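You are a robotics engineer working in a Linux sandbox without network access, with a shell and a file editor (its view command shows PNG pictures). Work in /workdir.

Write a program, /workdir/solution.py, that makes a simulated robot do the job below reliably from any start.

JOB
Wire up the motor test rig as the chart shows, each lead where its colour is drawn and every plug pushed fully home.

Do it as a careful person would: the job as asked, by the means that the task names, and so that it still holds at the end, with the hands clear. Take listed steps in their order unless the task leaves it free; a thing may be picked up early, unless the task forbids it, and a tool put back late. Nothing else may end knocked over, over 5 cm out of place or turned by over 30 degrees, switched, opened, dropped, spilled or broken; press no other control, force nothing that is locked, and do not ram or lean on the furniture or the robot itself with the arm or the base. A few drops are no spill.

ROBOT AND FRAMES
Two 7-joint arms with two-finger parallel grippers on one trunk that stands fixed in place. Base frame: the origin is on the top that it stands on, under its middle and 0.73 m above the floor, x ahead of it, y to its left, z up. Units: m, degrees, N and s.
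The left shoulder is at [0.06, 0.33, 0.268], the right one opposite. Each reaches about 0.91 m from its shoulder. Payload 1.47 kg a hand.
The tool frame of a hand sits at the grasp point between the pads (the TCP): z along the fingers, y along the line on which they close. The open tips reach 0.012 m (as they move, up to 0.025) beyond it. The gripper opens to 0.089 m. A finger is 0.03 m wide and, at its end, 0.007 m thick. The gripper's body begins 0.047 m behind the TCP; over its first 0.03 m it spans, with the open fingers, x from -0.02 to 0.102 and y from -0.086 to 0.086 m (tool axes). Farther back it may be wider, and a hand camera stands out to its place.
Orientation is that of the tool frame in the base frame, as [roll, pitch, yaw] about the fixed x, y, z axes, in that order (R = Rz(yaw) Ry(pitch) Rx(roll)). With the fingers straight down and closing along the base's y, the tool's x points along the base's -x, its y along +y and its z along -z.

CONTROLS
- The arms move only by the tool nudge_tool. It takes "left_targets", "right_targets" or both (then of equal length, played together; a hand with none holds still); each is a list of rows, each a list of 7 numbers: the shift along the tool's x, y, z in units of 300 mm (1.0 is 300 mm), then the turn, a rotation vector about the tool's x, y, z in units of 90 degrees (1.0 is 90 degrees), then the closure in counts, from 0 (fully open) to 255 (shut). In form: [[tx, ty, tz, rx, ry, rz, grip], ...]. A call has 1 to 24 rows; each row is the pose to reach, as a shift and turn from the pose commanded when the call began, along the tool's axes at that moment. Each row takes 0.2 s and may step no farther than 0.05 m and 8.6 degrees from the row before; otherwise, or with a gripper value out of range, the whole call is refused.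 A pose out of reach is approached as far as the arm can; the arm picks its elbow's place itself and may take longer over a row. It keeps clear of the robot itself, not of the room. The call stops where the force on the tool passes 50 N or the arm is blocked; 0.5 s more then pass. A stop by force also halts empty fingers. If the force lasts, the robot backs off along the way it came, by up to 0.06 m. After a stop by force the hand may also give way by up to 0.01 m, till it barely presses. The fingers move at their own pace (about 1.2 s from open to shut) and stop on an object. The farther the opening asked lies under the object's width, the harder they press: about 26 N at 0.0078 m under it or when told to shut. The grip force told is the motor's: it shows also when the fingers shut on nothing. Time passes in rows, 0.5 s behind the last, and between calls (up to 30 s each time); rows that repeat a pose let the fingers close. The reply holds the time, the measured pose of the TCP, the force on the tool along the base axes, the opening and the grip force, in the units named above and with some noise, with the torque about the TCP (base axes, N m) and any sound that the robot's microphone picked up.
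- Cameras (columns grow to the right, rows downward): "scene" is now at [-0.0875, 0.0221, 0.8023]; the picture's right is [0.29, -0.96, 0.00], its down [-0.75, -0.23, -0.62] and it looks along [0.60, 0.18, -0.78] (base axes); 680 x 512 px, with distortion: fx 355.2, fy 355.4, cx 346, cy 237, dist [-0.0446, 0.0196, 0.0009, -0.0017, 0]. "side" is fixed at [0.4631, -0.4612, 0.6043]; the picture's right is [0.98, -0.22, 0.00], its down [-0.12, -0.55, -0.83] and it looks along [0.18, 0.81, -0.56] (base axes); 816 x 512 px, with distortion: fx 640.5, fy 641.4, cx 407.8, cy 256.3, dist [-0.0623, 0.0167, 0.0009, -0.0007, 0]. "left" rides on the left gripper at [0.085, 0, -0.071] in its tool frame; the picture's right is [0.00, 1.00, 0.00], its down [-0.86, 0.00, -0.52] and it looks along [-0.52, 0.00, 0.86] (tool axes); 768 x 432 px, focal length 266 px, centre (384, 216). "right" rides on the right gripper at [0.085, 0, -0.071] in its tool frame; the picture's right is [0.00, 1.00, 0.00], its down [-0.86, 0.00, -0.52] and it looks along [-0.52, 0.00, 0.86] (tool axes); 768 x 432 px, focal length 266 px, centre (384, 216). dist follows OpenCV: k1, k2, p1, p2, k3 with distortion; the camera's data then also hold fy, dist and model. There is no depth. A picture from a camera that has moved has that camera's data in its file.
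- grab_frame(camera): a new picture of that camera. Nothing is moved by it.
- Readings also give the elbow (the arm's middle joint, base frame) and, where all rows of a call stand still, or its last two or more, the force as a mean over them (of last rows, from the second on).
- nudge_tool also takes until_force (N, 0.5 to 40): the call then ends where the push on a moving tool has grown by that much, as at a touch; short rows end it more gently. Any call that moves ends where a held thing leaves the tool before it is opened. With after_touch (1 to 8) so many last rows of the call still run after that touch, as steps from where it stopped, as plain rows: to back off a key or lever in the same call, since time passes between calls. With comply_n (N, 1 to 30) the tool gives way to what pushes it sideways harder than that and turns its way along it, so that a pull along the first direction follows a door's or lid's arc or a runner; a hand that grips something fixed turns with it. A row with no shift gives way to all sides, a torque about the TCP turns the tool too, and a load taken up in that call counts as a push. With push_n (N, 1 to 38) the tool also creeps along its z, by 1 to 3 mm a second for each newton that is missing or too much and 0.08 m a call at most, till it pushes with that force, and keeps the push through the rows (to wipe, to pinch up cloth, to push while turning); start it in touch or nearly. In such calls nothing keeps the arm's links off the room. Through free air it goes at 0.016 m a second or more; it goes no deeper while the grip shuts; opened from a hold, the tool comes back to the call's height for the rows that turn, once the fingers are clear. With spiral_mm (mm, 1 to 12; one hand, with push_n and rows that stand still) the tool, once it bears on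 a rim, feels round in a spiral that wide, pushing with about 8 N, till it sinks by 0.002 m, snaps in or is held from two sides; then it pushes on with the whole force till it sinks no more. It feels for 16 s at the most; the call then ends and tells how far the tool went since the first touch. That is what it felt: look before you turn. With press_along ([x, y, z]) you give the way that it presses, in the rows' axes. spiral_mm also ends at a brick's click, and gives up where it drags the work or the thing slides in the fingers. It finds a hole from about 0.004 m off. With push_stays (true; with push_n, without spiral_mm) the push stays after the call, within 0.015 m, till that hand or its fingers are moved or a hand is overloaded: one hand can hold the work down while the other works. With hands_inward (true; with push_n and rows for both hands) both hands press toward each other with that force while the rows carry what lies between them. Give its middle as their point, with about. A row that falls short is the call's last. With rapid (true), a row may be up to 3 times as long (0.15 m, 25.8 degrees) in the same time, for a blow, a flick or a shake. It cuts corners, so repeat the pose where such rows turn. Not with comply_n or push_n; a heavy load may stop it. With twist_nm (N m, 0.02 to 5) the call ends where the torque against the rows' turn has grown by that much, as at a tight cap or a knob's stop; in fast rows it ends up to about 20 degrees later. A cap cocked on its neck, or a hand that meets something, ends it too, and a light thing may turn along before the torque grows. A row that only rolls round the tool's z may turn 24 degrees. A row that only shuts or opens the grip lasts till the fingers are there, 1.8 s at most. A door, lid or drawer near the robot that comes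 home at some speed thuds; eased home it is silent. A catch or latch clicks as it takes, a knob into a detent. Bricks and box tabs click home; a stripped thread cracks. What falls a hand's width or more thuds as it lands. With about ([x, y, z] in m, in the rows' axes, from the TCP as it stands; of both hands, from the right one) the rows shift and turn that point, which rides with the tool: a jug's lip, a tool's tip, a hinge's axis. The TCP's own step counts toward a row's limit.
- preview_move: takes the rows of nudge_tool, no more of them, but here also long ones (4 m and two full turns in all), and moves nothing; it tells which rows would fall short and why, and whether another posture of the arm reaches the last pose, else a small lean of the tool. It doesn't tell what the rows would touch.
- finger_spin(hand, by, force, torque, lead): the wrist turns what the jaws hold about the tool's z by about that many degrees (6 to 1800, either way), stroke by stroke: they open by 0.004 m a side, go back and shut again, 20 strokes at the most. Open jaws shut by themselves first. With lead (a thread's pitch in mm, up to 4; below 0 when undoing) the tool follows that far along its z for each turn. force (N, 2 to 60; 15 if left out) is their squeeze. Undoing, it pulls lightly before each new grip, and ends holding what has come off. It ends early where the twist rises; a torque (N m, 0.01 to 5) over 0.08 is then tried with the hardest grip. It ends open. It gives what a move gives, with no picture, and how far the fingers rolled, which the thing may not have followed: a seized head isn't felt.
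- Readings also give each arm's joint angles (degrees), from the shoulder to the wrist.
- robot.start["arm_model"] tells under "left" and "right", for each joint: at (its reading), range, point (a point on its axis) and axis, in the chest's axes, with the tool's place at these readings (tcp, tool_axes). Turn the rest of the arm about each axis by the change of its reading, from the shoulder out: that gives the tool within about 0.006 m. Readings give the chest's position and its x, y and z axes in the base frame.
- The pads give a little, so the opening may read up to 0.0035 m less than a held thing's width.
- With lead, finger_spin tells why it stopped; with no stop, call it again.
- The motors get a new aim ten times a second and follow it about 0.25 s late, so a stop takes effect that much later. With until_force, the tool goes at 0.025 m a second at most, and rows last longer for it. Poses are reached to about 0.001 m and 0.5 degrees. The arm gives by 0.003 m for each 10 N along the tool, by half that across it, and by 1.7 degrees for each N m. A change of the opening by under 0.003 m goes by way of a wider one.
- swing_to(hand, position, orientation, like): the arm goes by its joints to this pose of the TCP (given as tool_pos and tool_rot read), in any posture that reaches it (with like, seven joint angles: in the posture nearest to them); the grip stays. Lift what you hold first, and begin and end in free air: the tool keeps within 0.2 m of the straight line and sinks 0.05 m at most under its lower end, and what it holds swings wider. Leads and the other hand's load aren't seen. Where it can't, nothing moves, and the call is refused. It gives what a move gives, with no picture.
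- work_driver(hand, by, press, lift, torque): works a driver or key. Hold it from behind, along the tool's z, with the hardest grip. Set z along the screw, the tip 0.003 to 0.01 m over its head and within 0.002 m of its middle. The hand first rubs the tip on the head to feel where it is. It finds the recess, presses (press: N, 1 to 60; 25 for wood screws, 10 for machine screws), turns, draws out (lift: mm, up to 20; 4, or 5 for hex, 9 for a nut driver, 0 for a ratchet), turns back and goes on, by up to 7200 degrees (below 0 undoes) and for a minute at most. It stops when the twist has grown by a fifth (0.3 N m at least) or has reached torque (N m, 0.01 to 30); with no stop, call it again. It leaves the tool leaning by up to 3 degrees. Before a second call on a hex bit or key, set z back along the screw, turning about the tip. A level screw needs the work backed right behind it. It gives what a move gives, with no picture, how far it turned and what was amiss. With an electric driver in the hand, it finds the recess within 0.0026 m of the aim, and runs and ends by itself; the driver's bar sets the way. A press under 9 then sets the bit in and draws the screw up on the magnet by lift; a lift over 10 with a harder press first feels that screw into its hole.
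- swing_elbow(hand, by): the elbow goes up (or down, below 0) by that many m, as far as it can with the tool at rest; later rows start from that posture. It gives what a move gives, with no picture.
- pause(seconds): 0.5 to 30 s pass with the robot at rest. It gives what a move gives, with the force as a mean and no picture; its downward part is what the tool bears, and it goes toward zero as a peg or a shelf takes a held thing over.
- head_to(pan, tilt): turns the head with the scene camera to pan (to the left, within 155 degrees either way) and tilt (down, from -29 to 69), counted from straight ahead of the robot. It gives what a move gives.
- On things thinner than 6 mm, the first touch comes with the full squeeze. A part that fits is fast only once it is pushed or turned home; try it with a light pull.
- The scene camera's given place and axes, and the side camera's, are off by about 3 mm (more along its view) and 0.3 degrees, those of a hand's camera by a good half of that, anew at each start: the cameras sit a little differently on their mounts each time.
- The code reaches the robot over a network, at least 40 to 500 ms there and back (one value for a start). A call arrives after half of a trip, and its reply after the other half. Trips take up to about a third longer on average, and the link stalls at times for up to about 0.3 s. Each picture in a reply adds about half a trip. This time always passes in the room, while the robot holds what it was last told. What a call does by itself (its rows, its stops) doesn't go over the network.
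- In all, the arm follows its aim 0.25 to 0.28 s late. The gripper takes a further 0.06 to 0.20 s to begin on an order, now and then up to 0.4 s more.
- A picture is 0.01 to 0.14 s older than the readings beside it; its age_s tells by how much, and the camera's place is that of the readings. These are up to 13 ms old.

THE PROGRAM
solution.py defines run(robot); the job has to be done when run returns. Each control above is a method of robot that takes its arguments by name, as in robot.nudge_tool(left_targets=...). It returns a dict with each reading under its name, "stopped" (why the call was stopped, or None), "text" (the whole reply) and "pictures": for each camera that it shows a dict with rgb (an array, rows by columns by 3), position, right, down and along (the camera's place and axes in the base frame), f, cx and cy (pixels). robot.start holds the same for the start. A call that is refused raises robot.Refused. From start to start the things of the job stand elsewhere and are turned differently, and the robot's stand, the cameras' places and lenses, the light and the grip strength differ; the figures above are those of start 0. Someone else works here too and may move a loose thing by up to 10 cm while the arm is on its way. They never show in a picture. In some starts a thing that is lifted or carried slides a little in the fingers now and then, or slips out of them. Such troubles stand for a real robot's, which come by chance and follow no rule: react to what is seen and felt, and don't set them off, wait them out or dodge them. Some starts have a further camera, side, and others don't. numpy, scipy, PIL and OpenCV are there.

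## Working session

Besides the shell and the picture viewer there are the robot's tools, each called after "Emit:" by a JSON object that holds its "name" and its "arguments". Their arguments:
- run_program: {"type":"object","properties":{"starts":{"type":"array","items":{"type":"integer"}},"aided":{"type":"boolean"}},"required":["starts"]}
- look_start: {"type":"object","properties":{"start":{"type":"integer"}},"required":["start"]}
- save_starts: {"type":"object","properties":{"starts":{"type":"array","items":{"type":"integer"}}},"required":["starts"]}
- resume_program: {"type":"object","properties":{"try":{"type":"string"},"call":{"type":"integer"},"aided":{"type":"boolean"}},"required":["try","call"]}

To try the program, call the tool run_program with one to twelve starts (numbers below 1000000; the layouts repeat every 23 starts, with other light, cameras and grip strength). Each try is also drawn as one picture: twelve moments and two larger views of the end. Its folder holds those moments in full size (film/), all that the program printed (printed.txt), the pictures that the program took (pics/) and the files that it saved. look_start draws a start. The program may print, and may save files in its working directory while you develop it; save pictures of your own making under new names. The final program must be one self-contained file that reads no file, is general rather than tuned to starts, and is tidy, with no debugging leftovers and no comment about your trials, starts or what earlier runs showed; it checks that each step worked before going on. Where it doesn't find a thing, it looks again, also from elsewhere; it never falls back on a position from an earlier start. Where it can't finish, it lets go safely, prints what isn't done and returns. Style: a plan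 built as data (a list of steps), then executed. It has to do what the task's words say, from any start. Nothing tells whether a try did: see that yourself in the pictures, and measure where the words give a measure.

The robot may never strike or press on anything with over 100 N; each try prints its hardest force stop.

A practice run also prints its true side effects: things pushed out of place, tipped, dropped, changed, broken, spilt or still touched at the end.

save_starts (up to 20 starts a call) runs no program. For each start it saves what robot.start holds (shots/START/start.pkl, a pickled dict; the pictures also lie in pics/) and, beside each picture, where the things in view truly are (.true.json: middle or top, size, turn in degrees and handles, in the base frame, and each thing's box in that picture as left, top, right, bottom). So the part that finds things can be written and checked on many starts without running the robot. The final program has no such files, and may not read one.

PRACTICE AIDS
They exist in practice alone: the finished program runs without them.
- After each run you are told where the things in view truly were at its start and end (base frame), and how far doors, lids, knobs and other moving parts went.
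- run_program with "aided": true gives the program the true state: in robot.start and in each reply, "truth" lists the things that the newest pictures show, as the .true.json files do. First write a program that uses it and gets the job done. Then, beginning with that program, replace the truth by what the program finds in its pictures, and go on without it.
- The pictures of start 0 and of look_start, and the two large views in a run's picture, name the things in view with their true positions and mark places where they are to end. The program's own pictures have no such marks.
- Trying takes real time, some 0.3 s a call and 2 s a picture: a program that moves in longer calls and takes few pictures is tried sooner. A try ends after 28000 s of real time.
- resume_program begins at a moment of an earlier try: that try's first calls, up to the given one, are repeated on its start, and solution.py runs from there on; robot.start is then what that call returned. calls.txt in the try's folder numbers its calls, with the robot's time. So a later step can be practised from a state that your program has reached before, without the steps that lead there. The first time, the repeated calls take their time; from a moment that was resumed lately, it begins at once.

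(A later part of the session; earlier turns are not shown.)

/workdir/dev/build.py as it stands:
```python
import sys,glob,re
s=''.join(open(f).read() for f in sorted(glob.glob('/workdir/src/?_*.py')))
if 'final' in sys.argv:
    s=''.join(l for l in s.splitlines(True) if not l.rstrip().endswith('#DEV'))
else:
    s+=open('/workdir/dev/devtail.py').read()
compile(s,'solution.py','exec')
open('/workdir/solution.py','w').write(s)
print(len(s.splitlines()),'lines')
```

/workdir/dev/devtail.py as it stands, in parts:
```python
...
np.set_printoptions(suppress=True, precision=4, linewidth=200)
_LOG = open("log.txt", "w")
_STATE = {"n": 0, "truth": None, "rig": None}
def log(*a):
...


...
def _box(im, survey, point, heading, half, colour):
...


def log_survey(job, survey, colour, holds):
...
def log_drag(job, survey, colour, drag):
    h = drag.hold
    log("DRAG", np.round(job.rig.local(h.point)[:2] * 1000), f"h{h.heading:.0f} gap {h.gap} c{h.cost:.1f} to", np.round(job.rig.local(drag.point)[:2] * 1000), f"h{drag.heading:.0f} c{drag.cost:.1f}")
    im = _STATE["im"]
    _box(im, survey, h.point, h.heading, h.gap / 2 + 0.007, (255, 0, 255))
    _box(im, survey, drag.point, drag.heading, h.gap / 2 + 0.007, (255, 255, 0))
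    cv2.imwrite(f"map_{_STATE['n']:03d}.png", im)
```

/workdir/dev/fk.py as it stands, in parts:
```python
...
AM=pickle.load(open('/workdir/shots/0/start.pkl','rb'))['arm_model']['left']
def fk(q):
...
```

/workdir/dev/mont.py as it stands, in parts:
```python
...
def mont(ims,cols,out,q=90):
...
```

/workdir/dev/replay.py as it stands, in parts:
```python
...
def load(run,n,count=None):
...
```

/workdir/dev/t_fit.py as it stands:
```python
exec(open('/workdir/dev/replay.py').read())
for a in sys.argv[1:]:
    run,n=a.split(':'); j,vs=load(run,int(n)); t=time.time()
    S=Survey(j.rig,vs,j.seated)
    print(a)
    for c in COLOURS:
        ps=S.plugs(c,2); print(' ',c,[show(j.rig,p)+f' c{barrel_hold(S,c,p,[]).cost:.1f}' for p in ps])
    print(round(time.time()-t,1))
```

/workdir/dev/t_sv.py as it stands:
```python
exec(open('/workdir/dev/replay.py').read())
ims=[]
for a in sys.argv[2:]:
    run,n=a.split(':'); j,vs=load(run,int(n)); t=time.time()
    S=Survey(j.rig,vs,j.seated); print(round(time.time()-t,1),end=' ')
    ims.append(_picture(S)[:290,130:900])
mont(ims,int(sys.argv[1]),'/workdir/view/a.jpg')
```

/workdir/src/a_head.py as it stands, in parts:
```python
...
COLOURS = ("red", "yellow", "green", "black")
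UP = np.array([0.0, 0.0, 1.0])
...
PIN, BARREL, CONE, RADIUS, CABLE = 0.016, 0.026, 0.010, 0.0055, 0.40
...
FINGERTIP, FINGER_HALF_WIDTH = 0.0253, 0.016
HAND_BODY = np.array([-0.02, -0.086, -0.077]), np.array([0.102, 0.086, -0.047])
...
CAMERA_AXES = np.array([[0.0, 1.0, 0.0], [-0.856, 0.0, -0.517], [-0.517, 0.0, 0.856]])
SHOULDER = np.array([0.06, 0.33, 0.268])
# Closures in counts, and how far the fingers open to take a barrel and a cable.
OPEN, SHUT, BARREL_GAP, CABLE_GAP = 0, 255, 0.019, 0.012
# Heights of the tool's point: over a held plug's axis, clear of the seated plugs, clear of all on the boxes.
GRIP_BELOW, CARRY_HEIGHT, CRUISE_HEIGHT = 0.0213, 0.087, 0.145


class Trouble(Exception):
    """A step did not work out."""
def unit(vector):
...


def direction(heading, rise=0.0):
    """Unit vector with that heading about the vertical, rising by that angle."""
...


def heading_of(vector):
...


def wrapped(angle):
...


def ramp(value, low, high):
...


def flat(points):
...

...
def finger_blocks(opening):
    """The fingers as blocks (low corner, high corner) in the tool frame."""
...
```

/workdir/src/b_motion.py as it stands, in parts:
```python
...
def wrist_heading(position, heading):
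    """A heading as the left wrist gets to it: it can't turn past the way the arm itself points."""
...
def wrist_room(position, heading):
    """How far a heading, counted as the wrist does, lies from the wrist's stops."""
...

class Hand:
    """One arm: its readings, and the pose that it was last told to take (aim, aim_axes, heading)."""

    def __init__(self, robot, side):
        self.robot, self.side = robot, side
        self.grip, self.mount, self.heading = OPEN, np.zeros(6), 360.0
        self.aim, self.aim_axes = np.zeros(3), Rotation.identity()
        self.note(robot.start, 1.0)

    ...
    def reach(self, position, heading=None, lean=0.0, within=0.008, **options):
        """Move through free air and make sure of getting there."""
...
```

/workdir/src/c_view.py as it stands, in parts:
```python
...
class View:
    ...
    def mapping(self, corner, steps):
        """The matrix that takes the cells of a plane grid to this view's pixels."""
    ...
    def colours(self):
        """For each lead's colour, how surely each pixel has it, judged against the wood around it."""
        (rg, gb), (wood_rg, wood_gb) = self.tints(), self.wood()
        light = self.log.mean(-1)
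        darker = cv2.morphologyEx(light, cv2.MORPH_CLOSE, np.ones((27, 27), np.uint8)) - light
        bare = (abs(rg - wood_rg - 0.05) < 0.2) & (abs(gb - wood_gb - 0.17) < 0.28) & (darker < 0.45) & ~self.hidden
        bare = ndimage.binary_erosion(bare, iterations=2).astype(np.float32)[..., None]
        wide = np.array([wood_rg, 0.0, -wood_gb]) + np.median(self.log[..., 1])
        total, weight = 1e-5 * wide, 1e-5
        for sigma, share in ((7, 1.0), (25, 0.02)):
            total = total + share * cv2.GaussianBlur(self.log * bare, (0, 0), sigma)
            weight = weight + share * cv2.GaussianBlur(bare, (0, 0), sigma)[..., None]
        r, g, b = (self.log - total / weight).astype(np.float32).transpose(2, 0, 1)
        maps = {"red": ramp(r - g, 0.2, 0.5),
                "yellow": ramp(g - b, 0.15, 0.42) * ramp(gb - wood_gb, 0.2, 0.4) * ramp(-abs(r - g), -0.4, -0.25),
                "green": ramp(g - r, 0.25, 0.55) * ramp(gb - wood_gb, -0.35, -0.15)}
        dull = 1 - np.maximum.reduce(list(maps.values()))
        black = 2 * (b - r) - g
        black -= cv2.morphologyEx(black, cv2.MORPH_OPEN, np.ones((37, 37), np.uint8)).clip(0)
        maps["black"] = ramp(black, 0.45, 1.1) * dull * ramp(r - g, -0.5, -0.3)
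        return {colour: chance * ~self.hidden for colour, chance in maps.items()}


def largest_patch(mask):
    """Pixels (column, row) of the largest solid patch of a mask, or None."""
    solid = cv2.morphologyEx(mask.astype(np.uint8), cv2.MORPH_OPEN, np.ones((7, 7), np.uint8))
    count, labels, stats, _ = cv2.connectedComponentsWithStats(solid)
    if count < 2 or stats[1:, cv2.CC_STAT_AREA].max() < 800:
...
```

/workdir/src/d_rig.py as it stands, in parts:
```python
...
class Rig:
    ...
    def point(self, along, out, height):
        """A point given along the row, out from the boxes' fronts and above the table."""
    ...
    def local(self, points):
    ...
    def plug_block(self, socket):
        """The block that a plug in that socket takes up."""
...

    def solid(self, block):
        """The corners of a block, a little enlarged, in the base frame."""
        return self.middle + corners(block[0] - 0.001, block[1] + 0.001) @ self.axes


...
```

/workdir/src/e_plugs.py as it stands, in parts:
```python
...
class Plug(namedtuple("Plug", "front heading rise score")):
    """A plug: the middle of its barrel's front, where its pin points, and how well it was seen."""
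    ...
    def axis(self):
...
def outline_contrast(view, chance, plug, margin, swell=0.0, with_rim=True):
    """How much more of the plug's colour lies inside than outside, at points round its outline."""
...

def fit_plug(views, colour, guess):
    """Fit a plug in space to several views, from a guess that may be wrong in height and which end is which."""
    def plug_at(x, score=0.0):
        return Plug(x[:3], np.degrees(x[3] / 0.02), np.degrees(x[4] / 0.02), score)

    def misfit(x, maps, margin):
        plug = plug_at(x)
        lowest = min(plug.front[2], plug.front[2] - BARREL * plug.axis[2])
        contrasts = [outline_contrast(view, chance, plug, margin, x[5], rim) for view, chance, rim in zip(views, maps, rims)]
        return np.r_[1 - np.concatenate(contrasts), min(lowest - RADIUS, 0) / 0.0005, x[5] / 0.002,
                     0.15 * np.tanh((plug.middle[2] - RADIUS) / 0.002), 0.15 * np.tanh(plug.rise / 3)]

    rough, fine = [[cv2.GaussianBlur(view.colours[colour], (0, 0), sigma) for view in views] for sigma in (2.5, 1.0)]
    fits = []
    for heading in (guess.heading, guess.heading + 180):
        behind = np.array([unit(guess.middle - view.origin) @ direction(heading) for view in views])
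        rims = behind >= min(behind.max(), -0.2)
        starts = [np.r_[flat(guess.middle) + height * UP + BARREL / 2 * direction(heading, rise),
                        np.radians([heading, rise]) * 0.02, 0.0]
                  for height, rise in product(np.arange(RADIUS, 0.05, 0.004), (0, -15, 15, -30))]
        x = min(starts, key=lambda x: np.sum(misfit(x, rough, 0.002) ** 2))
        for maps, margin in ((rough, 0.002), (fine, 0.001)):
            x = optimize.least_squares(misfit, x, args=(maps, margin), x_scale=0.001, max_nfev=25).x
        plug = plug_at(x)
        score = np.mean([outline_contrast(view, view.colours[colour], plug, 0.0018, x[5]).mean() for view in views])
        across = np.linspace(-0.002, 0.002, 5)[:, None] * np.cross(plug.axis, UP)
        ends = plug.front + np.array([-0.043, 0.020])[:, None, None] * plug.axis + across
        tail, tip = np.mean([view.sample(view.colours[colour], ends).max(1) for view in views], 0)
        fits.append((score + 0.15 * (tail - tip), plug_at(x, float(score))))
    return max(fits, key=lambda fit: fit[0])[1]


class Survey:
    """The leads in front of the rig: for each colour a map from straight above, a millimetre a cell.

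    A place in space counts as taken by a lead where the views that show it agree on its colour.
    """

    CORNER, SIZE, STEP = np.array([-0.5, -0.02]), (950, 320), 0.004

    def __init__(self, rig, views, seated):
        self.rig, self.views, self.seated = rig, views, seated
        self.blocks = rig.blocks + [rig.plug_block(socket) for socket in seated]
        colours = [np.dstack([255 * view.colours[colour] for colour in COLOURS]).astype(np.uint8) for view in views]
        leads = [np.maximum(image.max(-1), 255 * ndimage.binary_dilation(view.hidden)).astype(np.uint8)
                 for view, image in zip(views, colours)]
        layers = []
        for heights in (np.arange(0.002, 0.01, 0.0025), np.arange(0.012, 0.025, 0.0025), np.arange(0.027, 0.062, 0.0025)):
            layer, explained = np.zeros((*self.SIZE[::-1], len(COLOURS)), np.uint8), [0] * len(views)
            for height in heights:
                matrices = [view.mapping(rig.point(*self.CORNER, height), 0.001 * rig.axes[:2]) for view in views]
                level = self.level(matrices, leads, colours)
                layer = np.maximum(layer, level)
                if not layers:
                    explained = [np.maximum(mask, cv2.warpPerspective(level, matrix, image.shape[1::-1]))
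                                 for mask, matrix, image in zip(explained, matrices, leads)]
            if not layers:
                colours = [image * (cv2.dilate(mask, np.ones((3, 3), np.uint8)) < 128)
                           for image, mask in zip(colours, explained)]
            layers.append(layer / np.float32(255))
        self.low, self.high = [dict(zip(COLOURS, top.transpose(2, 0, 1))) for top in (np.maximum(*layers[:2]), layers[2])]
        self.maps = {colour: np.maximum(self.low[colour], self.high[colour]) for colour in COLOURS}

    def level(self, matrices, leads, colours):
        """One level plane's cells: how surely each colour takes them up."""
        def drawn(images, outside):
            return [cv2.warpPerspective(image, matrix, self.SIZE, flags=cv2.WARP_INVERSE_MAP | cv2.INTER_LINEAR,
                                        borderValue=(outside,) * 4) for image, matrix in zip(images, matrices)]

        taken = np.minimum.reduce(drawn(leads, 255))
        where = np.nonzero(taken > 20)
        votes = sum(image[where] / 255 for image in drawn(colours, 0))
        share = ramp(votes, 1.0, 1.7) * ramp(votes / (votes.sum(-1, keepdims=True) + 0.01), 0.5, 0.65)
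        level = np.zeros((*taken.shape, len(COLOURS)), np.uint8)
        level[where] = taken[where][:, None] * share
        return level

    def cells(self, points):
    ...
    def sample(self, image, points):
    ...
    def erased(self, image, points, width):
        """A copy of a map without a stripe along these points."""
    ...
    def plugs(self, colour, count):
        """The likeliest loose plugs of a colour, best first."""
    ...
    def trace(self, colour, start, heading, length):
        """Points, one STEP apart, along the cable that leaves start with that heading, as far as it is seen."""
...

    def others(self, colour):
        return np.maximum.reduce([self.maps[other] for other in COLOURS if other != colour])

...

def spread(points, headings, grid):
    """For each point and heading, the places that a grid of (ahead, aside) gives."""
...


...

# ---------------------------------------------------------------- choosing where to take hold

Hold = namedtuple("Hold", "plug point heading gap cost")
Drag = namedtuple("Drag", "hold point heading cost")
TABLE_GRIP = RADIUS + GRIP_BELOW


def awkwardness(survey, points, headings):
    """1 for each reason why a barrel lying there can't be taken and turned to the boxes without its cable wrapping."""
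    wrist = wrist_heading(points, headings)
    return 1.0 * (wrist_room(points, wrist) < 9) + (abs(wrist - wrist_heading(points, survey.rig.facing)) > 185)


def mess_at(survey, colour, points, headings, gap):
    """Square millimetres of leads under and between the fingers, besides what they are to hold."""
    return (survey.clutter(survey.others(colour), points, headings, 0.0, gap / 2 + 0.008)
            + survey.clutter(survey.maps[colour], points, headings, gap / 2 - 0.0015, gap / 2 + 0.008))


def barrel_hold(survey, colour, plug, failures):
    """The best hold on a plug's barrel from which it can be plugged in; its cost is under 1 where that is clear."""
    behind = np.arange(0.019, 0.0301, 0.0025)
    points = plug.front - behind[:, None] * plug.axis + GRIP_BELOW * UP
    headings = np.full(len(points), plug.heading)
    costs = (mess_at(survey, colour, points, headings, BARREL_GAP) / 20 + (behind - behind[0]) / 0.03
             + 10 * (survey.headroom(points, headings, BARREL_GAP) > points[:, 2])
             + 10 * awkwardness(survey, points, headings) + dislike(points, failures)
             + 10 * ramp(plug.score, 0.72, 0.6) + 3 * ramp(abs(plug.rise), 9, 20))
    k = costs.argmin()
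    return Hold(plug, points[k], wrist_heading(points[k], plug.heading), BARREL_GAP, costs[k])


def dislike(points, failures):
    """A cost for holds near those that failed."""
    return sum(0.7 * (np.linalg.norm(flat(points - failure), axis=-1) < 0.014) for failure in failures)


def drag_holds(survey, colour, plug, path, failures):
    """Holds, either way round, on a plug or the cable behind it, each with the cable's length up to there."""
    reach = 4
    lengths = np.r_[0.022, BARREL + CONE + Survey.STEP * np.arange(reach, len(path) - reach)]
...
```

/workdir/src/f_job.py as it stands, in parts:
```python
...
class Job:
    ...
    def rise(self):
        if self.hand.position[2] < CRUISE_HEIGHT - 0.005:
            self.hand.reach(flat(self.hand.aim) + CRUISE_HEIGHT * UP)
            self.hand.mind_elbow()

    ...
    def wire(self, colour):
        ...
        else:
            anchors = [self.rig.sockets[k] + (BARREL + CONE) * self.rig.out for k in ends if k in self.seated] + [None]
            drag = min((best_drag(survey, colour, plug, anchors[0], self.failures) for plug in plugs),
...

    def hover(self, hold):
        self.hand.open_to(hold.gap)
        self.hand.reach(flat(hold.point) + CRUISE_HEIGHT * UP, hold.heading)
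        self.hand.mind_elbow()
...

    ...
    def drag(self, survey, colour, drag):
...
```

View /workdir/view/a.jpg

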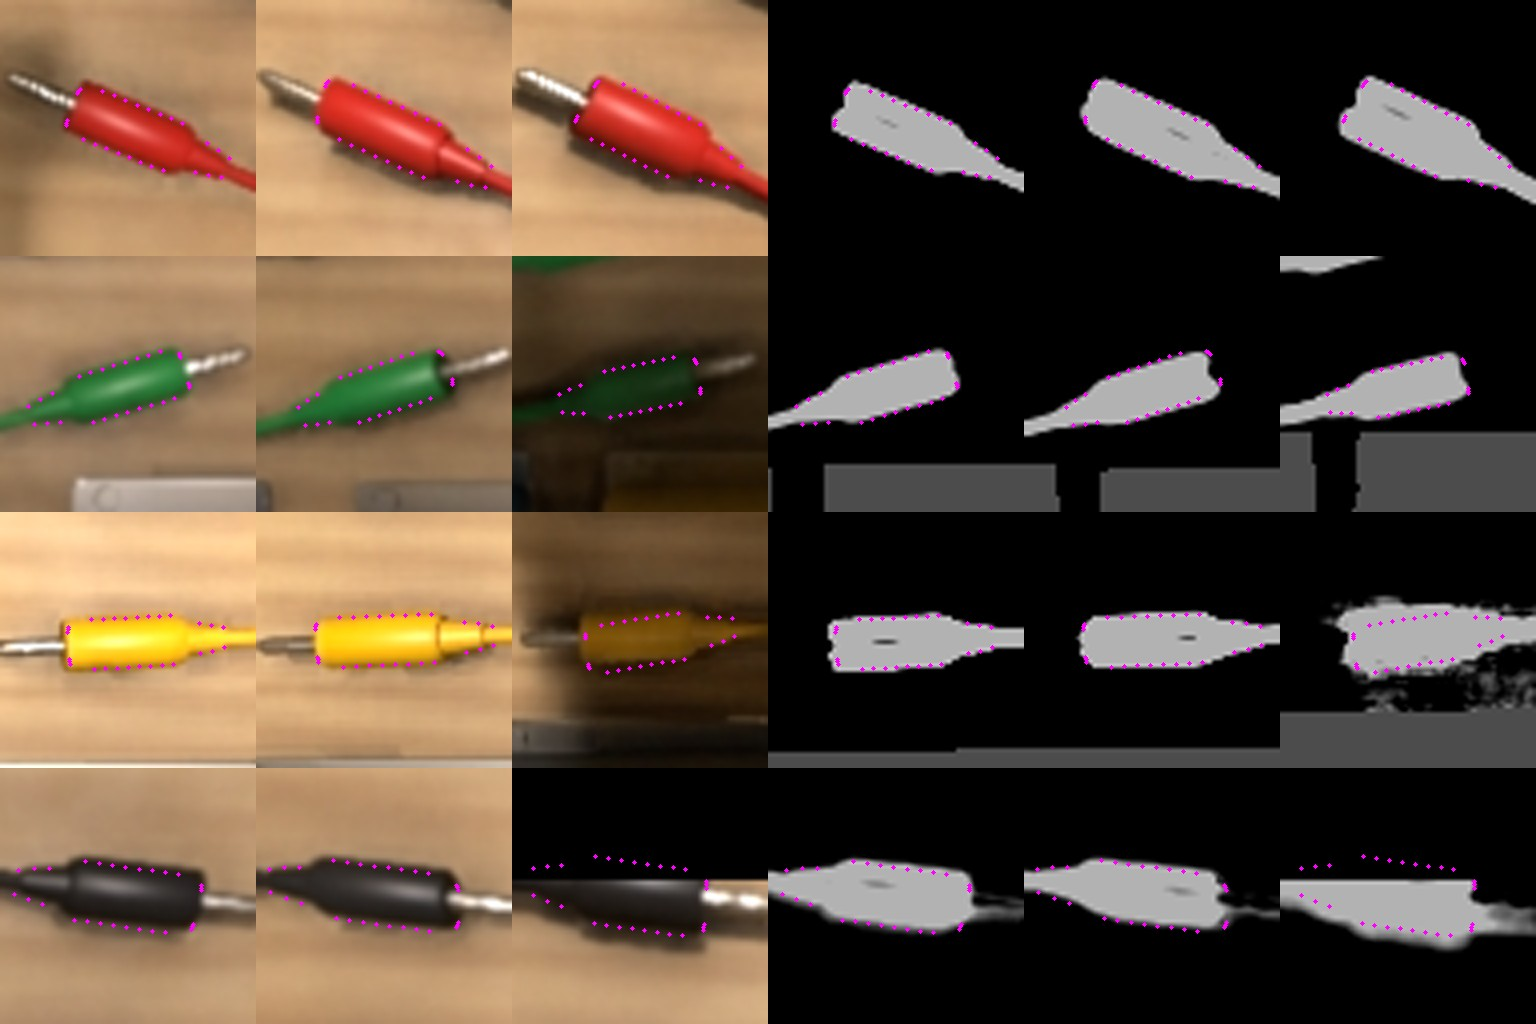

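```bash
cd /workdir; python3 - <<'E'
s=open('src/c_view.py').read()
a=s.index('        maps = {"red"'); b=s.index('        return {colour: chance * ~self.hidden')
s=s[:a]+'''        black = 2 * (b - r) - g
        black -= cv2.morphologyEx(black, cv2.MORPH_OPEN, np.ones((37, 37), np.uint8)).clip(0)
        maps = {"red": ramp(r - g, 0.2, 0.5),
                "yellow": ramp(g - b, 0.15, 0.42) * ramp(gb - wood_gb, 0.2, 0.4) * ramp(-abs(r - g), -0.4, -0.25),
                "green": ramp(g - r, 0.25, 0.55) * ramp(gb - wood_gb, -0.35, -0.15)}
        maps["black"] = ramp(black, 0.45, 1.1) * (1 - np.maximum.reduce(list(maps.values()))) * ramp(r - g, -0.5, -0.3)
        for colour, strength in zip(COLOURS, (r - g, g - b, g - r, black)):
            peak = cv2.dilate(strength * maps[colour] * ~self.hidden, np.ones((9, 9), np.uint8))
            maps[colour] *= ramp(strength / (peak.clip(0) + 0.01), 0.25, 0.5)
'''+s[b:]
open('src/c_view.py','w').write(s)
s=open('src/e_plugs.py').read()
a=s.index('def fit_plug'); b=s.index('class Survey')
s=s[:a]+'''def fit_plug(views, colour, guess):
    """Fit a plug to several views, from a guess that may be wrong in height and in which end is which.

    The plug is taken to lie on the table unless a raised one fits clearly better.
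    """
    def plug_at(x, score=0.0):
        height, rise = x[4:] if len(x) > 4 else (RADIUS, 0.0)
        return Plug(np.array([*x[:2], height]), np.degrees(x[2] / 0.02), np.degrees(rise / 0.02), score)

    def misfit(x, maps, margin):
        plug = plug_at(x)
        lowest = min(plug.front[2], plug.front[2] - BARREL * plug.axis[2])
        contrasts = [outline_contrast(view, chance, plug, margin, x[3], rim)
                     for view, chance, rim in zip(views, maps, rims)]
        return np.r_[1 - np.concatenate(contrasts), min(lowest - RADIUS, 0) / 0.0005, x[3] / 0.002]

    def start(heading, height, rise):
        front = flat(guess.middle) + height * UP + BARREL / 2 * direction(heading, rise)
        return np.r_[front[:2], np.radians(heading) * 0.02, 0.0, front[2], np.radians(rise) * 0.02]

    rough, fine = [[cv2.GaussianBlur(view.colours[colour], (0, 0), sigma) for view in views] for sigma in (2.5, 1.0)]
    fits = []
    for heading in (guess.heading, guess.heading + 180):
        behind = np.array([unit(guess.middle - view.origin) @ direction(heading) for view in views])
        rims = behind >= min(behind.max(), -0.2)
        starts = [start(heading, *pose) for pose in product(np.arange(RADIUS, 0.05, 0.004), (0, -15, 15, -30))]
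        for x in (starts[0][:4], min(starts, key=lambda x: np.sum(misfit(x, rough, 0.002) ** 2))):
            for maps, margin in ((rough, 0.002), (fine, 0.001)):
                x = optimize.least_squares(misfit, x, args=(maps, margin), x_scale=0.001, max_nfev=15, ftol=0.002).x
            plug = plug_at(x)
            score = np.mean([outline_contrast(view, view.colours[colour], plug, 0.0018, x[3]).mean() for view in views])
            across = np.linspace(-0.002, 0.002, 5)[:, None] * np.cross(plug.axis, UP)
            ends = plug.front + np.array([-0.043, 0.020])[:, None, None] * plug.axis + across
            tail, tip = np.mean([view.sample(view.colours[colour], ends).max(1) for view in views], 0)
            merit = (score - misfit(x, fine, 0.001)[:-2].mean()) / 2 + 0.15 * (tail - tip) - 0.025 * (len(x) > 4)
            fits.append((merit, plug_at(x, float(score))))
            FITS.append((round(float(merit), 3), len(x), round(float(x[3]) * 1000, 1), fits[-1][1]))  #DEV
    return max(fits, key=lambda fit: fit[0])[1]


'''+s[b:]
open('src/e_plugs.py','w').write(s)
s=open('dev/devtail.py').read()
s=s.replace('_LOG = open','FITS = []\n_LOG = open')
open('dev/devtail.py','w').write(s)
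E
python3 dev/build.py; python3 dev/t_fit.py 012_start0:35 012_start3:40 012_start8:35 012_start14:39 012_start8:88; python3 dev/t_sv.py 2 012_start0:35 012_start3:40 012_start8:88 012_start14:39
```

```text
1101 lines
012_start0:35
  red ['(-113,198,5.5 h23 r0.0 s1.00) c0.0', '(-92,162,5.5 h22 r0.0 s1.00) c0.0']
  yellow ['(-110,57,5.5 h71 r0.0 s0.98) c0.2', '(-91,95,5.5 h66 r0.0 s0.97) c0.0']
  green ['(110,36,5.5 h214 r0.0 s0.96) c10.0', '(101,78,5.5 h215 r0.0 s0.95) c1.8']
  black ['(-24,125,5.5 h241 r0.0 s0.96) c0.0', '(-35,85,5.5 h241 r0.0 s0.94) c10.0']
12.1
012_start3:40
  red ['(-74,166,5.5 h14 r0.0 s1.00) c0.0', '(-86,199,5.5 h14 r0.0 s0.99) c0.0']
  yellow ['(-44,85,5.5 h50 r0.0 s0.99) c0.0', '(-49,44,5.5 h48 r0.0 s0.98) c10.0']
  green ['(114,75,5.5 h241 r0.0 s0.98) c10.0', '(102,34,5.5 h241 r0.0 s0.96) c10.0']
  black ['(16,169,5.5 h219 r0.0 s0.88) c0.0', '(12,210,5.5 h219 r0.0 s0.73) c0.0']
10.9
012_start8:35
  red ['(-110,175,5.5 h46 r0.0 s0.99) c0.0', '(-111,133,5.5 h46 r0.0 s0.99) c0.0']
  yellow ['(-16,89,5.5 h47 r0.0 s1.00) c0.0', '(-18,47,5.5 h46 r0.0 s0.99) c10.0']
  green ['(45,65,5.5 h229 r0.0 s1.00) c10.0', '(48,107,5.5 h229 r0.0 s1.00) c1.2']
  black ['(-34,168,5.5 h248 r0.0 s0.86) c0.0', '(-17,206,5.5 h248 r0.0 s0.82) c0.0']
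9.8
012_start14:39
  red ['(-145,184,5.5 h10 r0.0 s1.00) c0.0', '(-133,145,5.5 h11 r0.0 s1.00) c0.0']
  yellow ['(-39,80,5.5 h45 r0.0 s0.99) c0.0', '(-39,37,5.5 h48 r0.0 s0.91) c10.0']
  green ['(-53,136,5.5 h240 r0.0 s1.00) c0.0', '(-42,177,5.5 h240 r0.0 s1.00) c0.0']
  black ['(85,93,5.5 h222 r0.0 s0.90) c1.3', '(84,135,5.5 h223 r0.0 s0.90) c2.9']
13.0
012_start8:88
  red ['(-110,175,5.5 h46 r0.0 s1.00) c0.0', '(-111,133,5.5 h46 r0.0 s0.99) c0.0']
  yellow ['(-18,47,5.5 h46 r0.0 s0.99) c10.0', '(-16,89,5.5 h47 r0.0 s0.92) c0.0']
  green ['(58,83,5.5 h221 r0.0 s1.00) c0.0', '(107,135,5.5 h213 r0.0 s0.96) c1.3']
  black ['(-2,156,5.5 h230 r0.0 s0.87) c0.0', '(13,195,5.5 h231 r0.0 s0.85) c0.0']
9.7
2.1 2.9 2.6 2.6 
```

View /workdir/view/a.jpg

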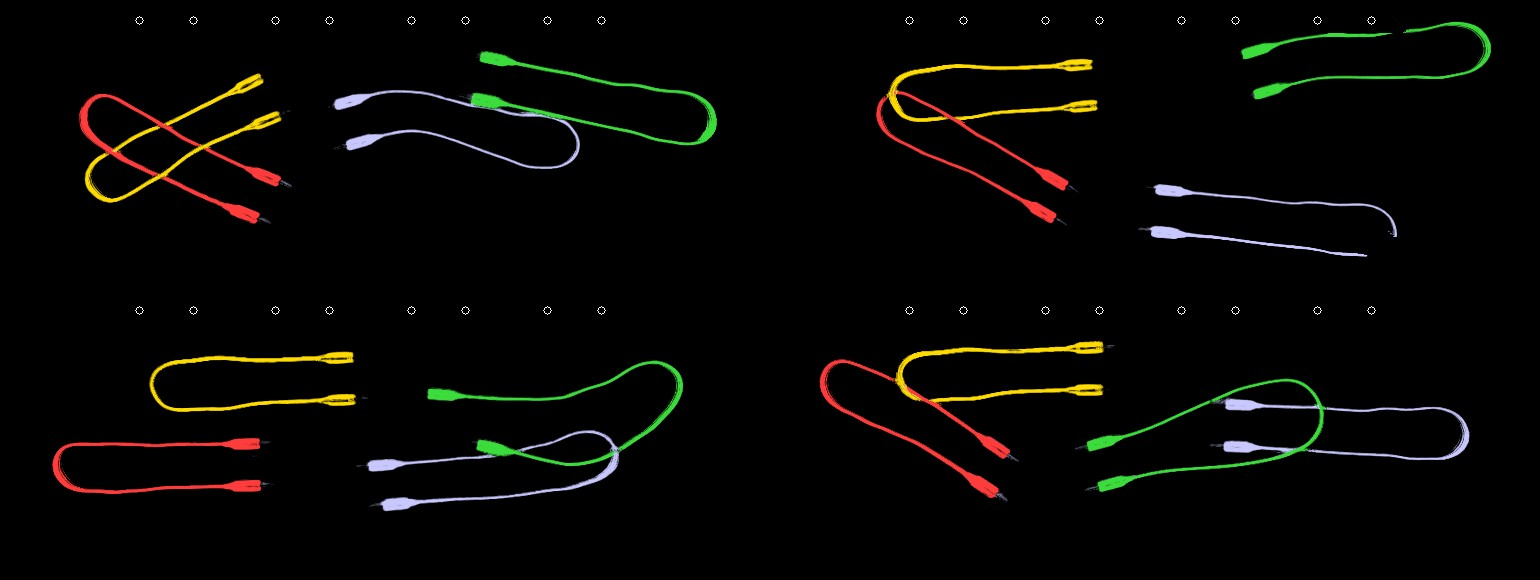

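```bash
cd /workdir; python3 - <<'E'
s=open('src/c_view.py').read()
s=s.replace('''            maps[colour] *= ramp(strength / (peak.clip(0) + 0.01), 0.25, 0.5)
''','''            core = maps[colour] * ramp(strength / (peak.clip(0) + 0.01), 0.25, 0.5)
            maps[colour] = np.minimum(maps[colour], cv2.morphologyEx(core, cv2.MORPH_CLOSE, np.ones((7, 7), np.uint8)))
''')
open('src/c_view.py','w').write(s)
E
python3 dev/build.py; cat dev/fk.py; cat > /tmp/reach.py <<'E'
exec(open('/workdir/dev/fk.py').read())
import pickle
print(M if 'M' in dir() else dir())
E
python3 /tmp/reach.py | cut -c1-1500; python3 -c "
import pickle,glob,numpy as np
for f in sorted(glob.glob('/workdir/runs/012*/state_0[34]*.pkl')):
    s=pickle.load(open(f,'rb'))['sockets']; print(s.mean(0))
"
```

```text
1102 lines
import numpy as np,pickle
from scipy.spatial.transform import Rotation as Rot
AM=pickle.load(open('/workdir/shots/0/start.pkl','rb'))['arm_model']['left']
def fk(q):
    R=np.eye(3); t=np.array([0,0,0.268]); pts=[]; axes=[]
    for p,a,q0,qq in zip(AM['point'],AM['axis'],AM['at'],q):
        P=R@p+t; A=R@a; pts.append(P); axes.append(A)
        D=Rot.from_rotvec(A/np.linalg.norm(A)*np.radians(qq-q0)).as_matrix(); R=D@R; t=D@(t-P)+P
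    return np.array(pts),np.array(axes),R@AM['tcp']+t,R@np.array(AM['tool_axes']).T
['AM', 'Rot', '__annotations__', '__builtins__', '__cached__', '__doc__', '__file__', '__loader__', '__name__', '__package__', '__spec__', '__warningregistry__', 'fk', 'np', 'pickle']
[0.48413863 0.32106138 0.0422418 ]
[0.51942968 0.3568601  0.04185953]
[0.51929168 0.35607902 0.04240648]
[0.52048907 0.35767764 0.04197677]
```

```bash
cd /workdir; cat > /tmp/reach.py <<'E'
exec(open('/workdir/dev/fk.py').read())
from scipy import optimize
print(AM['range'])
lo,hi=np.array(AM['range']).T
for z in (0.027,0.087,0.145):
  for az in (0,-20):
    best=None
    for r in np.arange(0.66,0.80,0.005):
        p=np.array([0.06+r*np.cos(np.radians(az)),0.33+r*np.sin(np.radians(az)),z])
        def f(q):
            _,_,t,R=fk(q); return np.r_[(t-p)*1000,(R[:,2]-[0,0,-1])*200]
        s=optimize.least_squares(f,[az,50,0,50,0,70,0],bounds=(lo,hi))
        if s.cost>0.5: break
        best=(round(r,3),s.x.round())
    print(z,az,best)
E
python3 /tmp/reach.py; grep -n "DRAG\|TROUBLE" -A0 runs/012_start8/log.txt | head; sed -n '/DRAG/,/TROUBLE/p' runs/012_start8/log.txt | head -20 | cut -c1-260
```

```text
[[-175.0, 175.0], [-116.0, 118.0], [-175.0, 175.0], [-3.0, 181.0], [-175.0, 175.0], [-95.0, 178.0], [-175.0, 175.0]]
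0.027 0 (np.float64(0.71), array([  -1.,   66.,    2.,   48.,   -2.,   66., -175.]))
0.027 -20 (np.float64(0.725), array([ 20.,  79.,  -0.,  23.,   0.,  78., 165.]))
0.087 0 (np.float64(0.715), array([ -0.,  65.,   1.,  39.,  -1.,  76., -64.]))
0.087 -20 (np.float64(0.72), array([ 18.,  70.,   7.,  31.,  -7.,  80., -81.]))
0.145 0 (np.float64(0.7), array([ -2.,  56.,   5.,  46.,  -4.,  78., -84.]))
0.145 -20 (np.float64(0.71), array([ 18.,  63.,   7.,  34.,  -7.,  83., 174.]))
38:[35] DRAG [156. 102.] h46 gap 0.012 c2.0 to [228. 174.] h46 c3.0
--
57:[52] TROUBLE green the left hand can't reach its place
--
71:[64] DRAG [126.  65.] h222 gap 0.012 c1.5 to [138.  89.] h222 c1.8
[35] DRAG [156. 102.] h46 gap 0.012 c2.0 to [228. 174.] h46 c3.0
  .36 t66.2 unz [541.1 234.4 145.8] h135.0 J [-28.   6.  39.] F [-0.1  0.4  0.2] op 0.0117   
  .37 t69.6 unz [776.7 217.2 144.7] h46.0 J [-29.  44.  35.] F [ 0.1 -0.5 -1.1] op 0.0117   
  .38 t71.2 unz [775.6 217.6 144.3] h46.0 J [-7. 39.  1.] F [0.4 0.1 0.2] op 0.0117 elbow  ['left hand out of reach, approached as far as the arm can: row 1']
  .39 t72.6 unz [774.6 215.7  80.9] h46.1 J [-7. 43.  2.] F [-0.4  0.1 -0.4] op 0.0117   
  .40 t73.8 unz [776.1 216.5  83.3] h46.1 J [-7. 43.  2.] F [-0.1 -0.8 -0.6] op 0.0117   
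  .41 t77.2 unz [777.9 217.7  25.1] h46.1 J [-7. 49.  2.] F [0.5 0.2 0.3] op 0.0117 {'until_force': 3} stopped in row 5 (left hand): the force on the tool changed by as much as was asked; the c 
  .42 t78.4 unz [777.6 217.9  25. ] h46.1 J [-7. 49.  2.] F [ 0.   1.  -0.9] op 0.0033   
[42] gripped 0.025 0.0033
  .43 t80.6 unz [807.4 216.4  29. ] h46.1 J [-9. 53.  2.] F [ 0.  -0.6  0.1] op 0.0033 {'until_force': 4}  
  .44 t83.9 unz [808.6 216.9  85.2] h46.1 J [-9. 49.  2.] F [0.1 0.5 0.3] op 0.0033 {'until_force': 5}  
  .45 t87.1 unz [834.5 265.4  83.2] h46.1 J [-6. 72.  3.] F [-1.1  0.2 -0.4] op 0.0033 {'until_force': 4}  ['left hand out of reach, approached as far as the arm can: row 5 (row 5: the arm is stretched; short by 0.013 m and 0.0 degrees)']
  .46 t90.3 unz [833.6 266.8  27.4] h46.1 J [-6. 73.  2.] F [-0.1 -0.1 -0.1] op 0.0033 {'until_force': 3}  
  .47 t91.5 unz [833.8 267.   27.6] h46.1 J [-6. 74.  2.] F [-0.5 -0.2  0.2] op 0.0109   
  .48 t92.7 unz [834.9 266.4  89.9] h46.1 J [-6. 73.  2.] F [-0.6 -0.7  0.7] op 0.0109   ['left hand out of reach, approached as far as the arm can: row 2 (row 2: the arm is stretched; short by 0.018 m and 0.0 degrees)']
  .49 t94.1 unz [832.8 264.5 117.9] h46.1 J [-6. 72.  2.] F [-0.6 -0.3 -0.5] op 0.0109   ['left hand out of reach, approached as far as the arm can: row 2 (row 2: the arm is stretched; short by 0.027 m and 0.0 degrees)']
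  .50 t95.2 unz [830.9 263.5 126.2] h46.1 J [-6. 70.  1.] F [0.4 0.5 0.4] op 0.0109   ['left hand out of reach, approached as far as the arm can: row 1 (row 1: the arm is stretched; short by 0.019 m and 0.0 degrees)']
  .51 t96.2 unz [831.1 262.5 127.3] h46.1 J [-6. 70.  1.] F [0.6 0.3 0.1] op 0.0109   ['left hand out of reach, approached as far as the arm can: row 1 (row 1: the arm is stretched; short by 0.016 m and 0.0 degrees)']
  .52 t97.2 unz [830.2 261.8 130.8] h46.1 J [-6. 70.  1.] F [0.6 0.4 0.2] op 0.0109   ['left hand out of reach, approached as far as the arm can: row 1 (row 1: the arm is stretched; short by 0.016 m and 0.0 degrees)']
[52] TROUBLE green the left hand can't reach its place
```

```bash
cd /workdir; python3 - <<'E'
s=open('src/e_plugs.py').read()
a=s.index('class Survey'); b=s.index('    def level(')
s=s[:a]+'''class Survey:
    """The leads in front of the rig, as maps from straight above: a millimetre a cell, a layer a colour.

    A place in space is taken by a lead where all views that show it agree on that.  What lies
    on the table is found first, and the pixels that it explains don't count for places higher up.
    """

    CORNER, SIZE, STEP = np.array([-0.5, -0.1]), (950, 380), 0.004

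    def __init__(self, rig, views, seated):
        self.rig, self.views, self.seated = rig, views, seated
        colours = [np.dstack([255 * view.colours[colour] for colour in COLOURS]).astype(np.uint8) for view in views]
        leads = [np.maximum(image.max(-1), 255 * ndimage.binary_dilation(view.hidden)).astype(np.uint8)
                 for view, image in zip(views, colours)]
        heights = np.arange(0.002, 0.062, 0.0025)
        grids = [[view.mapping(rig.point(*self.CORNER, height), 0.001 * rig.axes[:2]) for view in views]
                 for height in heights]
        levels = [self.level(matrices, leads, colours) for matrices in grids[:4]]
        for k, image in enumerate(leads):
            explained = np.maximum.reduce([cv2.warpPerspective(level, matrices[k], image.shape[::-1])
                                           for level, matrices in zip(levels, grids)])
            colours[k] = colours[k] * (cv2.dilate(explained, np.ones((3, 3), np.uint8)) < 128)
        levels += [self.level(matrices, leads, colours) for matrices in grids[4:]]
        self.maps, self.low, self.raised, self.high = [
            dict(zip(COLOURS, np.maximum.reduce(part).transpose(2, 0, 1) / np.float32(255)))
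            for part in (levels, levels[:10], levels[3:], levels[10:])]
        self.tops = np.zeros(self.SIZE[::-1], np.float32)
        for low, high in rig.blocks + [rig.plug_block(socket) for socket in seated]:
            left, back, right, front = (np.r_[low[:2] - self.CORNER - 0.003, high[:2] - self.CORNER + 0.004] * 1000).astype(int)
            self.tops[back:front, left:right] = np.maximum(self.tops[back:front, left:right], high[2])

'''+s[b:]
a=s.index('    def others('); b=s.index('def spread(')
s=s[:a]+'''    def cable_end(self, colour, socket):
        """Where the cable from a seated plug is last seen, as a plug without a score."""
        path = self.trace(colour, self.rig.behind_plug(socket), self.rig.facing + 180, CABLE)
        if len(path) < 20:
            raise Trouble("its loose end isn't in sight")
        heading = heading_of(path[-1] - path[-5])
        return Plug(path[-1] + RADIUS * UP + (BARREL + CONE) * direction(heading), heading, 0.0, 0.0)

    def clutter(self, image, points, headings, inner, outer):
        """Square millimetres taken in a map on both sides of these points, along the fingers' width."""
        aside = np.arange(inner + 0.0005, outer, 0.0015)
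        grid = np.stack(np.meshgrid(np.arange(-0.016, 0.0161, 0.0016), np.r_[aside, -aside]), -1).reshape(-1, 2)
        return (self.sample(image, spread(points, headings, grid)) > 0.5).sum(-1) * 1.5 * 1.6

    def headroom(self, points, headings, gap):
        """How low an upright hand with that gap can bring its tool point before it meets a box or a seated plug."""
        floor = np.zeros(np.shape(headings))
        for low, high in finger_blocks(gap) + [HAND_BODY]:
            sides = [np.linspace(a, b, int((b - a) / 0.012) + 2) for a, b in zip(low[:2], high[:2])]
            grid = np.stack(np.meshgrid(*sides), -1).reshape(-1, 2) * [-1, 1]
            top = self.sample(self.tops, spread(points, headings, grid)).max(-1)
            floor = np.maximum(floor, (top > 0) * (top + high[2]))
        return floor


def merged(maps, but=None):
    """One map of all colours but that one."""
    return np.maximum.reduce([image for colour, image in maps.items() if colour != but])


'''+s[b:]
a=s.index('# ---------------------------------------------------------------- choosing')
s=s[:a]
open('src/e_plugs.py','w').write(s)

open('src/f_holds.py','w').write('''# ---------------------------------------------------------------- choosing where to take hold

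Hold = namedtuple("Hold", "plug point heading gap cost")
Drag = namedtuple("Drag", "hold point heading cost")


def awkwardness(survey, points, headings):
    """1 for each reason why a barrel lying there can't be taken and turned to the boxes without its cable wrapping."""
    wrist = wrist_heading(points, headings)
    return 1.0 * (wrist_room(points, wrist) < 9) + (abs(wrist - wrist_heading(points, survey.rig.facing)) > 185)


def barred(survey, points, wrists, gap):
    """Whether the hand can't get to these places, for its reach, its wrist's stops or the boxes."""
    return ((stretch(points) > REACH + 0.012) | (wrist_room(points, wrists) < 9)
            | (survey.headroom(points, wrists, gap) > np.maximum(points[:, 2], TABLE_GRIP)))


def mess_at(survey, maps, colour, points, headings, gap):
    """Square millimetres of leads under and between the fingers, besides what they are to hold."""
    return (survey.clutter(merged(maps, colour), points, headings, 0.0, gap / 2 + 0.008)
            + survey.clutter(maps[colour], points, headings, gap / 2 - 0.0015, gap / 2 + 0.008))


def dislike(points, failures):
    """A cost for holds near those that failed."""
    return sum(0.7 * (np.linalg.norm(flat(points - failure), axis=-1) < 0.014) for failure in failures)


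def barrel_hold(survey, colour, plug, failures):
    """The best hold on a plug's barrel from which it can be plugged in; its cost is under 1 where that is clear."""
    behind = np.arange(0.019, 0.0301, 0.0025)
    points = plug.front - behind[:, None] * plug.axis + GRIP_BELOW * UP
    wrists = wrist_heading(points, plug.heading)
    costs = (mess_at(survey, survey.maps, colour, points, wrists, BARREL_GAP) / 20 + (behind - behind[0]) / 0.03
             + 10 * barred(survey, points, wrists, BARREL_GAP) + 10 * awkwardness(survey, points, wrists)
             + dislike(points, failures) + 10 * ramp(plug.score, 0.7, 0.55) + 3 * ramp(abs(plug.rise), 9, 20))
    k = costs.argmin()
    return Hold(plug, points[k], wrists[k], BARREL_GAP, costs[k])


def drag_holds(survey, colour, plug, path, failures):
    """Holds, either way round, on a plug or the cable behind it, each with the lead's length up to there.

    On a barrel the fingertips can stay above the cables that lie flat on the table.
    """
    holds = []
    for turn in (0, 180):
        lengths = np.arange(0.007, 0.0321, 0.005)
        points = plug.front - lengths[:, None] * plug.axis + GRIP_BELOW * UP
        wrists = wrist_heading(points, plug.heading + turn)
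        flat_mess = ramp(mess_at(survey, survey.maps, colour, points, wrists, BARREL_GAP), 0, 20)
        costs = (mess_at(survey, survey.raised, colour, points, wrists, BARREL_GAP) / 10 + flat_mess
                 + abs(lengths - 0.017) / 0.03 + 10 * ramp(plug.score, 0.7, 0.5))
        holds.append((points + 0.002 * (flat_mess[:, None] > 0.5) * UP, wrists, BARREL_GAP, lengths, costs))
        inner = np.arange(4, len(path) - 3)
        lengths = BARREL + CONE + Survey.STEP * inner
        points = (path[inner - 2] + path[inner] + path[inner + 2]) / 3 + (FINGERTIP - 0.002) * UP
        wrists = wrist_heading(points, heading_of(path[inner - 3] - path[inner + 3]) + turn)
        costs = (mess_at(survey, survey.maps, colour, points, wrists, CABLE_GAP) / 10 + lengths / 0.06
                 + 3 * ramp(survey.sample(survey.maps[colour], points), 0.7, 0.3))
        holds.append((points, wrists, CABLE_GAP, lengths, costs))
    found = []
    for points, wrists, gap, lengths, costs in holds:
        costs = (costs + 100 * barred(survey, points, wrists, gap) + 3 * dislike(points, failures)
                 + 0.002 * abs(wrists - survey.rig.facing))
        found += [(Hold(plug, points[k], wrists[k], gap, costs[k]), lengths[k]) for k in np.argsort(costs)[:1]]
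    return sorted(found, key=lambda item: item[0].cost)


def trailing_turn(arm, shifts):
    """How far a rod swings round, its far end sliding on the table, when its near end is shifted."""
    start = np.radians(wrapped(heading_of(-arm) - heading_of(shifts)))
    end = 2 * np.arctan(np.tan(start / 2) * np.exp(-np.linalg.norm(shifts, axis=1) / (np.linalg.norm(arm) + 1e-3)))
    return np.degrees(end - start)


def best_drag(survey, colour, plug, anchor, failures):
    """How to take a plug that can't be plugged in from where it lies to a clear place; anchor is its other end."""
    rig = survey.rig
    path = survey.trace(colour, plug.front - (BARREL + CONE) * plug.axis, plug.heading + 180, 0.28)
    steps = np.arange(-0.15, 0.151, 0.0125)
    along, out, twists = [axis.ravel() for axis in np.meshgrid(steps, steps, [0, -25, 25, -50, 50, -80, 80])]
    shifts = np.c_[along, out] @ rig.axes[:2]
    drags = []
    for hold, length in drag_holds(survey, colour, plug, path, failures)[:3]:
        moving = np.vstack([plug.front, path[:int(length / Survey.STEP) + 8]])
        taken = np.maximum(merged(survey.maps, colour), survey.erased(survey.maps[colour], moving, 0.018))
        arm, limp = flat(plug.front - 0.019 * plug.axis - hold.point), ramp(length, 0.03, 0.09)
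        turns = twists + limp * trailing_turn(arm, shifts)
        points, wrists, headings = hold.point + shifts, hold.heading + turns, plug.heading + turns
        barrels = points + np.linalg.norm(arm) * direction(heading_of(arm) + turns)
        moved = np.linalg.norm(flat(barrels - hold.point - arm), axis=1) + abs(turns) * 0.0005
        costs = (hold.cost + np.linalg.norm(shifts, axis=1) / 0.15 + abs(twists) * (0.003 + 0.04 * limp)
                 + (shifts @ plug.axis).clip(0) * limp / 0.01 + 5 * ramp(moved, 0.03, 0.02)
                 + 0.005 * abs(wrapped(headings - rig.facing)))
        for places in (points, barrels):
            along, out, _ = rig.local(places).T
            costs += 10 * (ramp(out, 0.18, 0.22) + ramp(abs(along), 0.28, 0.36) + ramp(stretch(places), REACH - 0.02, REACH))
            costs += 2 * ramp(out, 0.08, 0.03)
        if anchor is not None:
            costs += 20 * ramp(np.linalg.norm(flat(points - anchor), axis=1), 0.75 * (CABLE - length), CABLE - length)
        kept = np.argsort(costs)[:700]
        points, wrists, barrels, headings = points[kept], wrists[kept], barrels[kept], headings[kept]
        costs = (costs[kept] + survey.clutter(taken, barrels, headings, 0.0, 0.02) / 25
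                 + sum(survey.clutter(taken, barrels + way * direction(headings), headings, 0.0, 0.032) / 300
                       for way in (-0.016, 0.016))
                 + survey.clutter(taken, points, wrists, 0.0, hold.gap / 2 + 0.008) / 50
                 + 100 * barred(survey, points, wrists, hold.gap)
                 + 5 * (survey.headroom(barrels - 0.015 * rig.out, headings, BARREL_GAP) > TABLE_GRIP)
                 + 3 * sum(awkwardness(survey, barrels, headings + error) for error in (-25, 0, 25)))
        k = costs.argmin()
        drags.append(Drag(hold, points[k], wrists[k], costs[k]))
    return min(drags, key=lambda drag: drag.cost)


''')
import os; os.rename('src/f_job.py','src/g_job.py')
s=open('src/a_head.py').read()
s=s.replace('SHOULDER = np.array([0.06, 0.33, 0.268])','SHOULDER, REACH = np.array([0.06, 0.33, 0.268]), 0.70')
s=s.replace('CRUISE_HEIGHT = 0.0213, 0.087, 0.145\n','CRUISE_HEIGHT = 0.0213, 0.087, 0.145\nTABLE_GRIP = RADIUS + GRIP_BELOW\n')
open('src/a_head.py','w').write(s)
s=open('src/b_motion.py').read()
s=s.replace('''class Hand:''','''def stretch(points):
    """How far the left arm has to reach out for these points."""
    return np.linalg.norm(flat(points - SHOULDER), axis=-1)


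def cruising_over(point):
    """The place at cruising height over a point, drawn in to within the arm's reach."""
    return flat(SHOULDER + (point - SHOULDER) * min(1.0, REACH / stretch(point))) + CRUISE_HEIGHT * UP


class Hand:''')
open('src/b_motion.py','w').write(s)
s=open('src/d_rig.py').read()
s=s.replace('''    def solid(self, block):''','''    def behind_plug(self, socket):
        """Where the cable leaves a plug in that socket."""
        return self.sockets[socket] + (BARREL + CONE) * self.out

    def solid(self, block):''')
open('src/d_rig.py','w').write(s)
s=open('src/g_job.py').read()
s=s.replace("self.hand.reach(flat(self.hand.aim) + CRUISE_HEIGHT * UP)","self.hand.reach(cruising_over(self.hand.aim))")
s=s.replace("self.hand.reach(flat(hold.point) + CRUISE_HEIGHT * UP, hold.heading)","self.hand.reach(cruising_over(hold.point), hold.heading)")
s=s.replace("survey.others(colour)","merged(survey.maps, colour)")
s=s.replace("[self.rig.sockets[k] + (BARREL + CONE) * self.rig.out for k in ends","[self.rig.behind_plug(k) for k in ends")
open('src/g_job.py','w').write(s)
E
python3 dev/build.py
cat > dev/t_drag.py <<'E'
exec(open('/workdir/dev/replay.py').read())
ims=[]
for a in sys.argv[2:]:
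    run,n,*c=a.split(':'); j,vs=load(run,int(n)); t=time.time(); c=c[0] if c else j.colour
    S=Survey(j.rig,vs,j.seated); ends=[k for k in range(8) if j.chart[k]==c]; done=[k for k in ends if k in j.seated]
    ps=S.plugs(c,2-len(done)); hs=[barrel_hold(S,c,p,j.failures) for p in ps]
    log_survey(j,S,c,hs)
    for p,h in zip(ps,hs):
        if h.cost>=1: log_drag(j,S,c,best_drag(S,c,p,j.rig.behind_plug(done[0]) if done else None,j.failures))
    print(round(time.time()-t,1),end=' ')
    ims.append(_STATE['im'][70:370,130:900])
print(); print(open('/tmp/log.txt').read())
mont(ims,int(sys.argv[1]),'/workdir/view/a.jpg')
E
python3 - <<'E'
s=open('/workdir/dev/devtail.py').read()
s=s.replace('''    _box(im, survey, drag.point, drag.heading, h.gap / 2 + 0.007, (255, 255, 0))
''','''    _box(im, survey, drag.point, drag.heading, h.gap / 2 + 0.007, (255, 255, 0))
    R = Rotation.from_euler("z", drag.heading - h.heading, degrees=True)
    ends = drag.point + R.apply(h.plug.front - h.point + np.outer([0, -BARREL], h.plug.axis))
    cv2.polylines(im, [survey.cells(ends).round().astype(np.int32)], False, (255, 255, 0), 3)
''')
open('/workdir/dev/devtail.py','w').write(s)
E
python3 dev/build.py; python3 dev/t_drag.py 2 012_start0:35 012_start3:40 012_start3:40:yellow 012_start8:35 012_start14:39:black 012_start0:35:black
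```

```text
1144 lines
1147 lines
9.2 7.4 6.2 9.0 8.9 7.0 
[0] SURVEY green [] ['(110,36,5.5 h214 r0.0 s0.96) c10.0', '(101,78,5.5 h214 r0.0 s0.95) c2.0']
[0] DRAG [267.  66.] h219 gap 0.012 c2.8 to [267.  78.] h264 c8.2
[0] DRAG [118.  81.] h214 gap 0.019 c1.2 to [ 93. 168.] h134 c2.0
[0] SURVEY green [] ['(114,75,5.5 h241 r0.0 s0.98) c10.0', '(102,34,5.5 h241 r0.0 s0.96) c10.0']
[0] DRAG [130.  70.] h61 gap 0.019 c0.1 to [143.  82.] h36 c0.7
[0] DRAG [118.  30.] h241 gap 0.019 c100.2 to [81. 80.] h161 c101.0
[0] SURVEY yellow [] ['(-44,85,5.5 h50 r0.0 s1.00) c0.0', '(-49,44,5.5 h48 r0.0 s0.98) c10.0']
[0] DRAG [-223.   99.] h219 gap 0.012 c5.8 to [-223.  161.] h213 c7.9
[0] SURVEY green [] ['(48,107,5.5 h229 r0.0 s1.00) c1.3', '(45,65,5.5 h230 r0.0 s1.00) c10.0']
[0] DRAG [ 55. 107.] h229 gap 0.019 c0.6 to [18. 94.] h149 c1.3
[0] DRAG [271.  47.] h203 gap 0.012 c4.7 to [283. -91.] h236 c15.4
[0] SURVEY black [] ['(84,135,5.5 h223 r0.0 s0.89) c3.0', '(85,93,5.5 h222 r0.0 s0.89) c1.4']
[0] DRAG [101. 136.] h223 gap 0.019 c1.2 to [ 76. 136.] h143 c2.3
[0] DRAG [102.  94.] h222 gap 0.019 c1.2 to [127.  94.] h142 c2.2
[0] SURVEY black [] ['(-23,125,5.5 h241 r0.0 s0.96) c0.0', '(-35,85,5.5 h241 r0.0 s0.92) c10.0']
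[0] DRAG [-19.  80.] h61 gap 0.019 c0.1 to [-56.  93.] h36 c0.9
```

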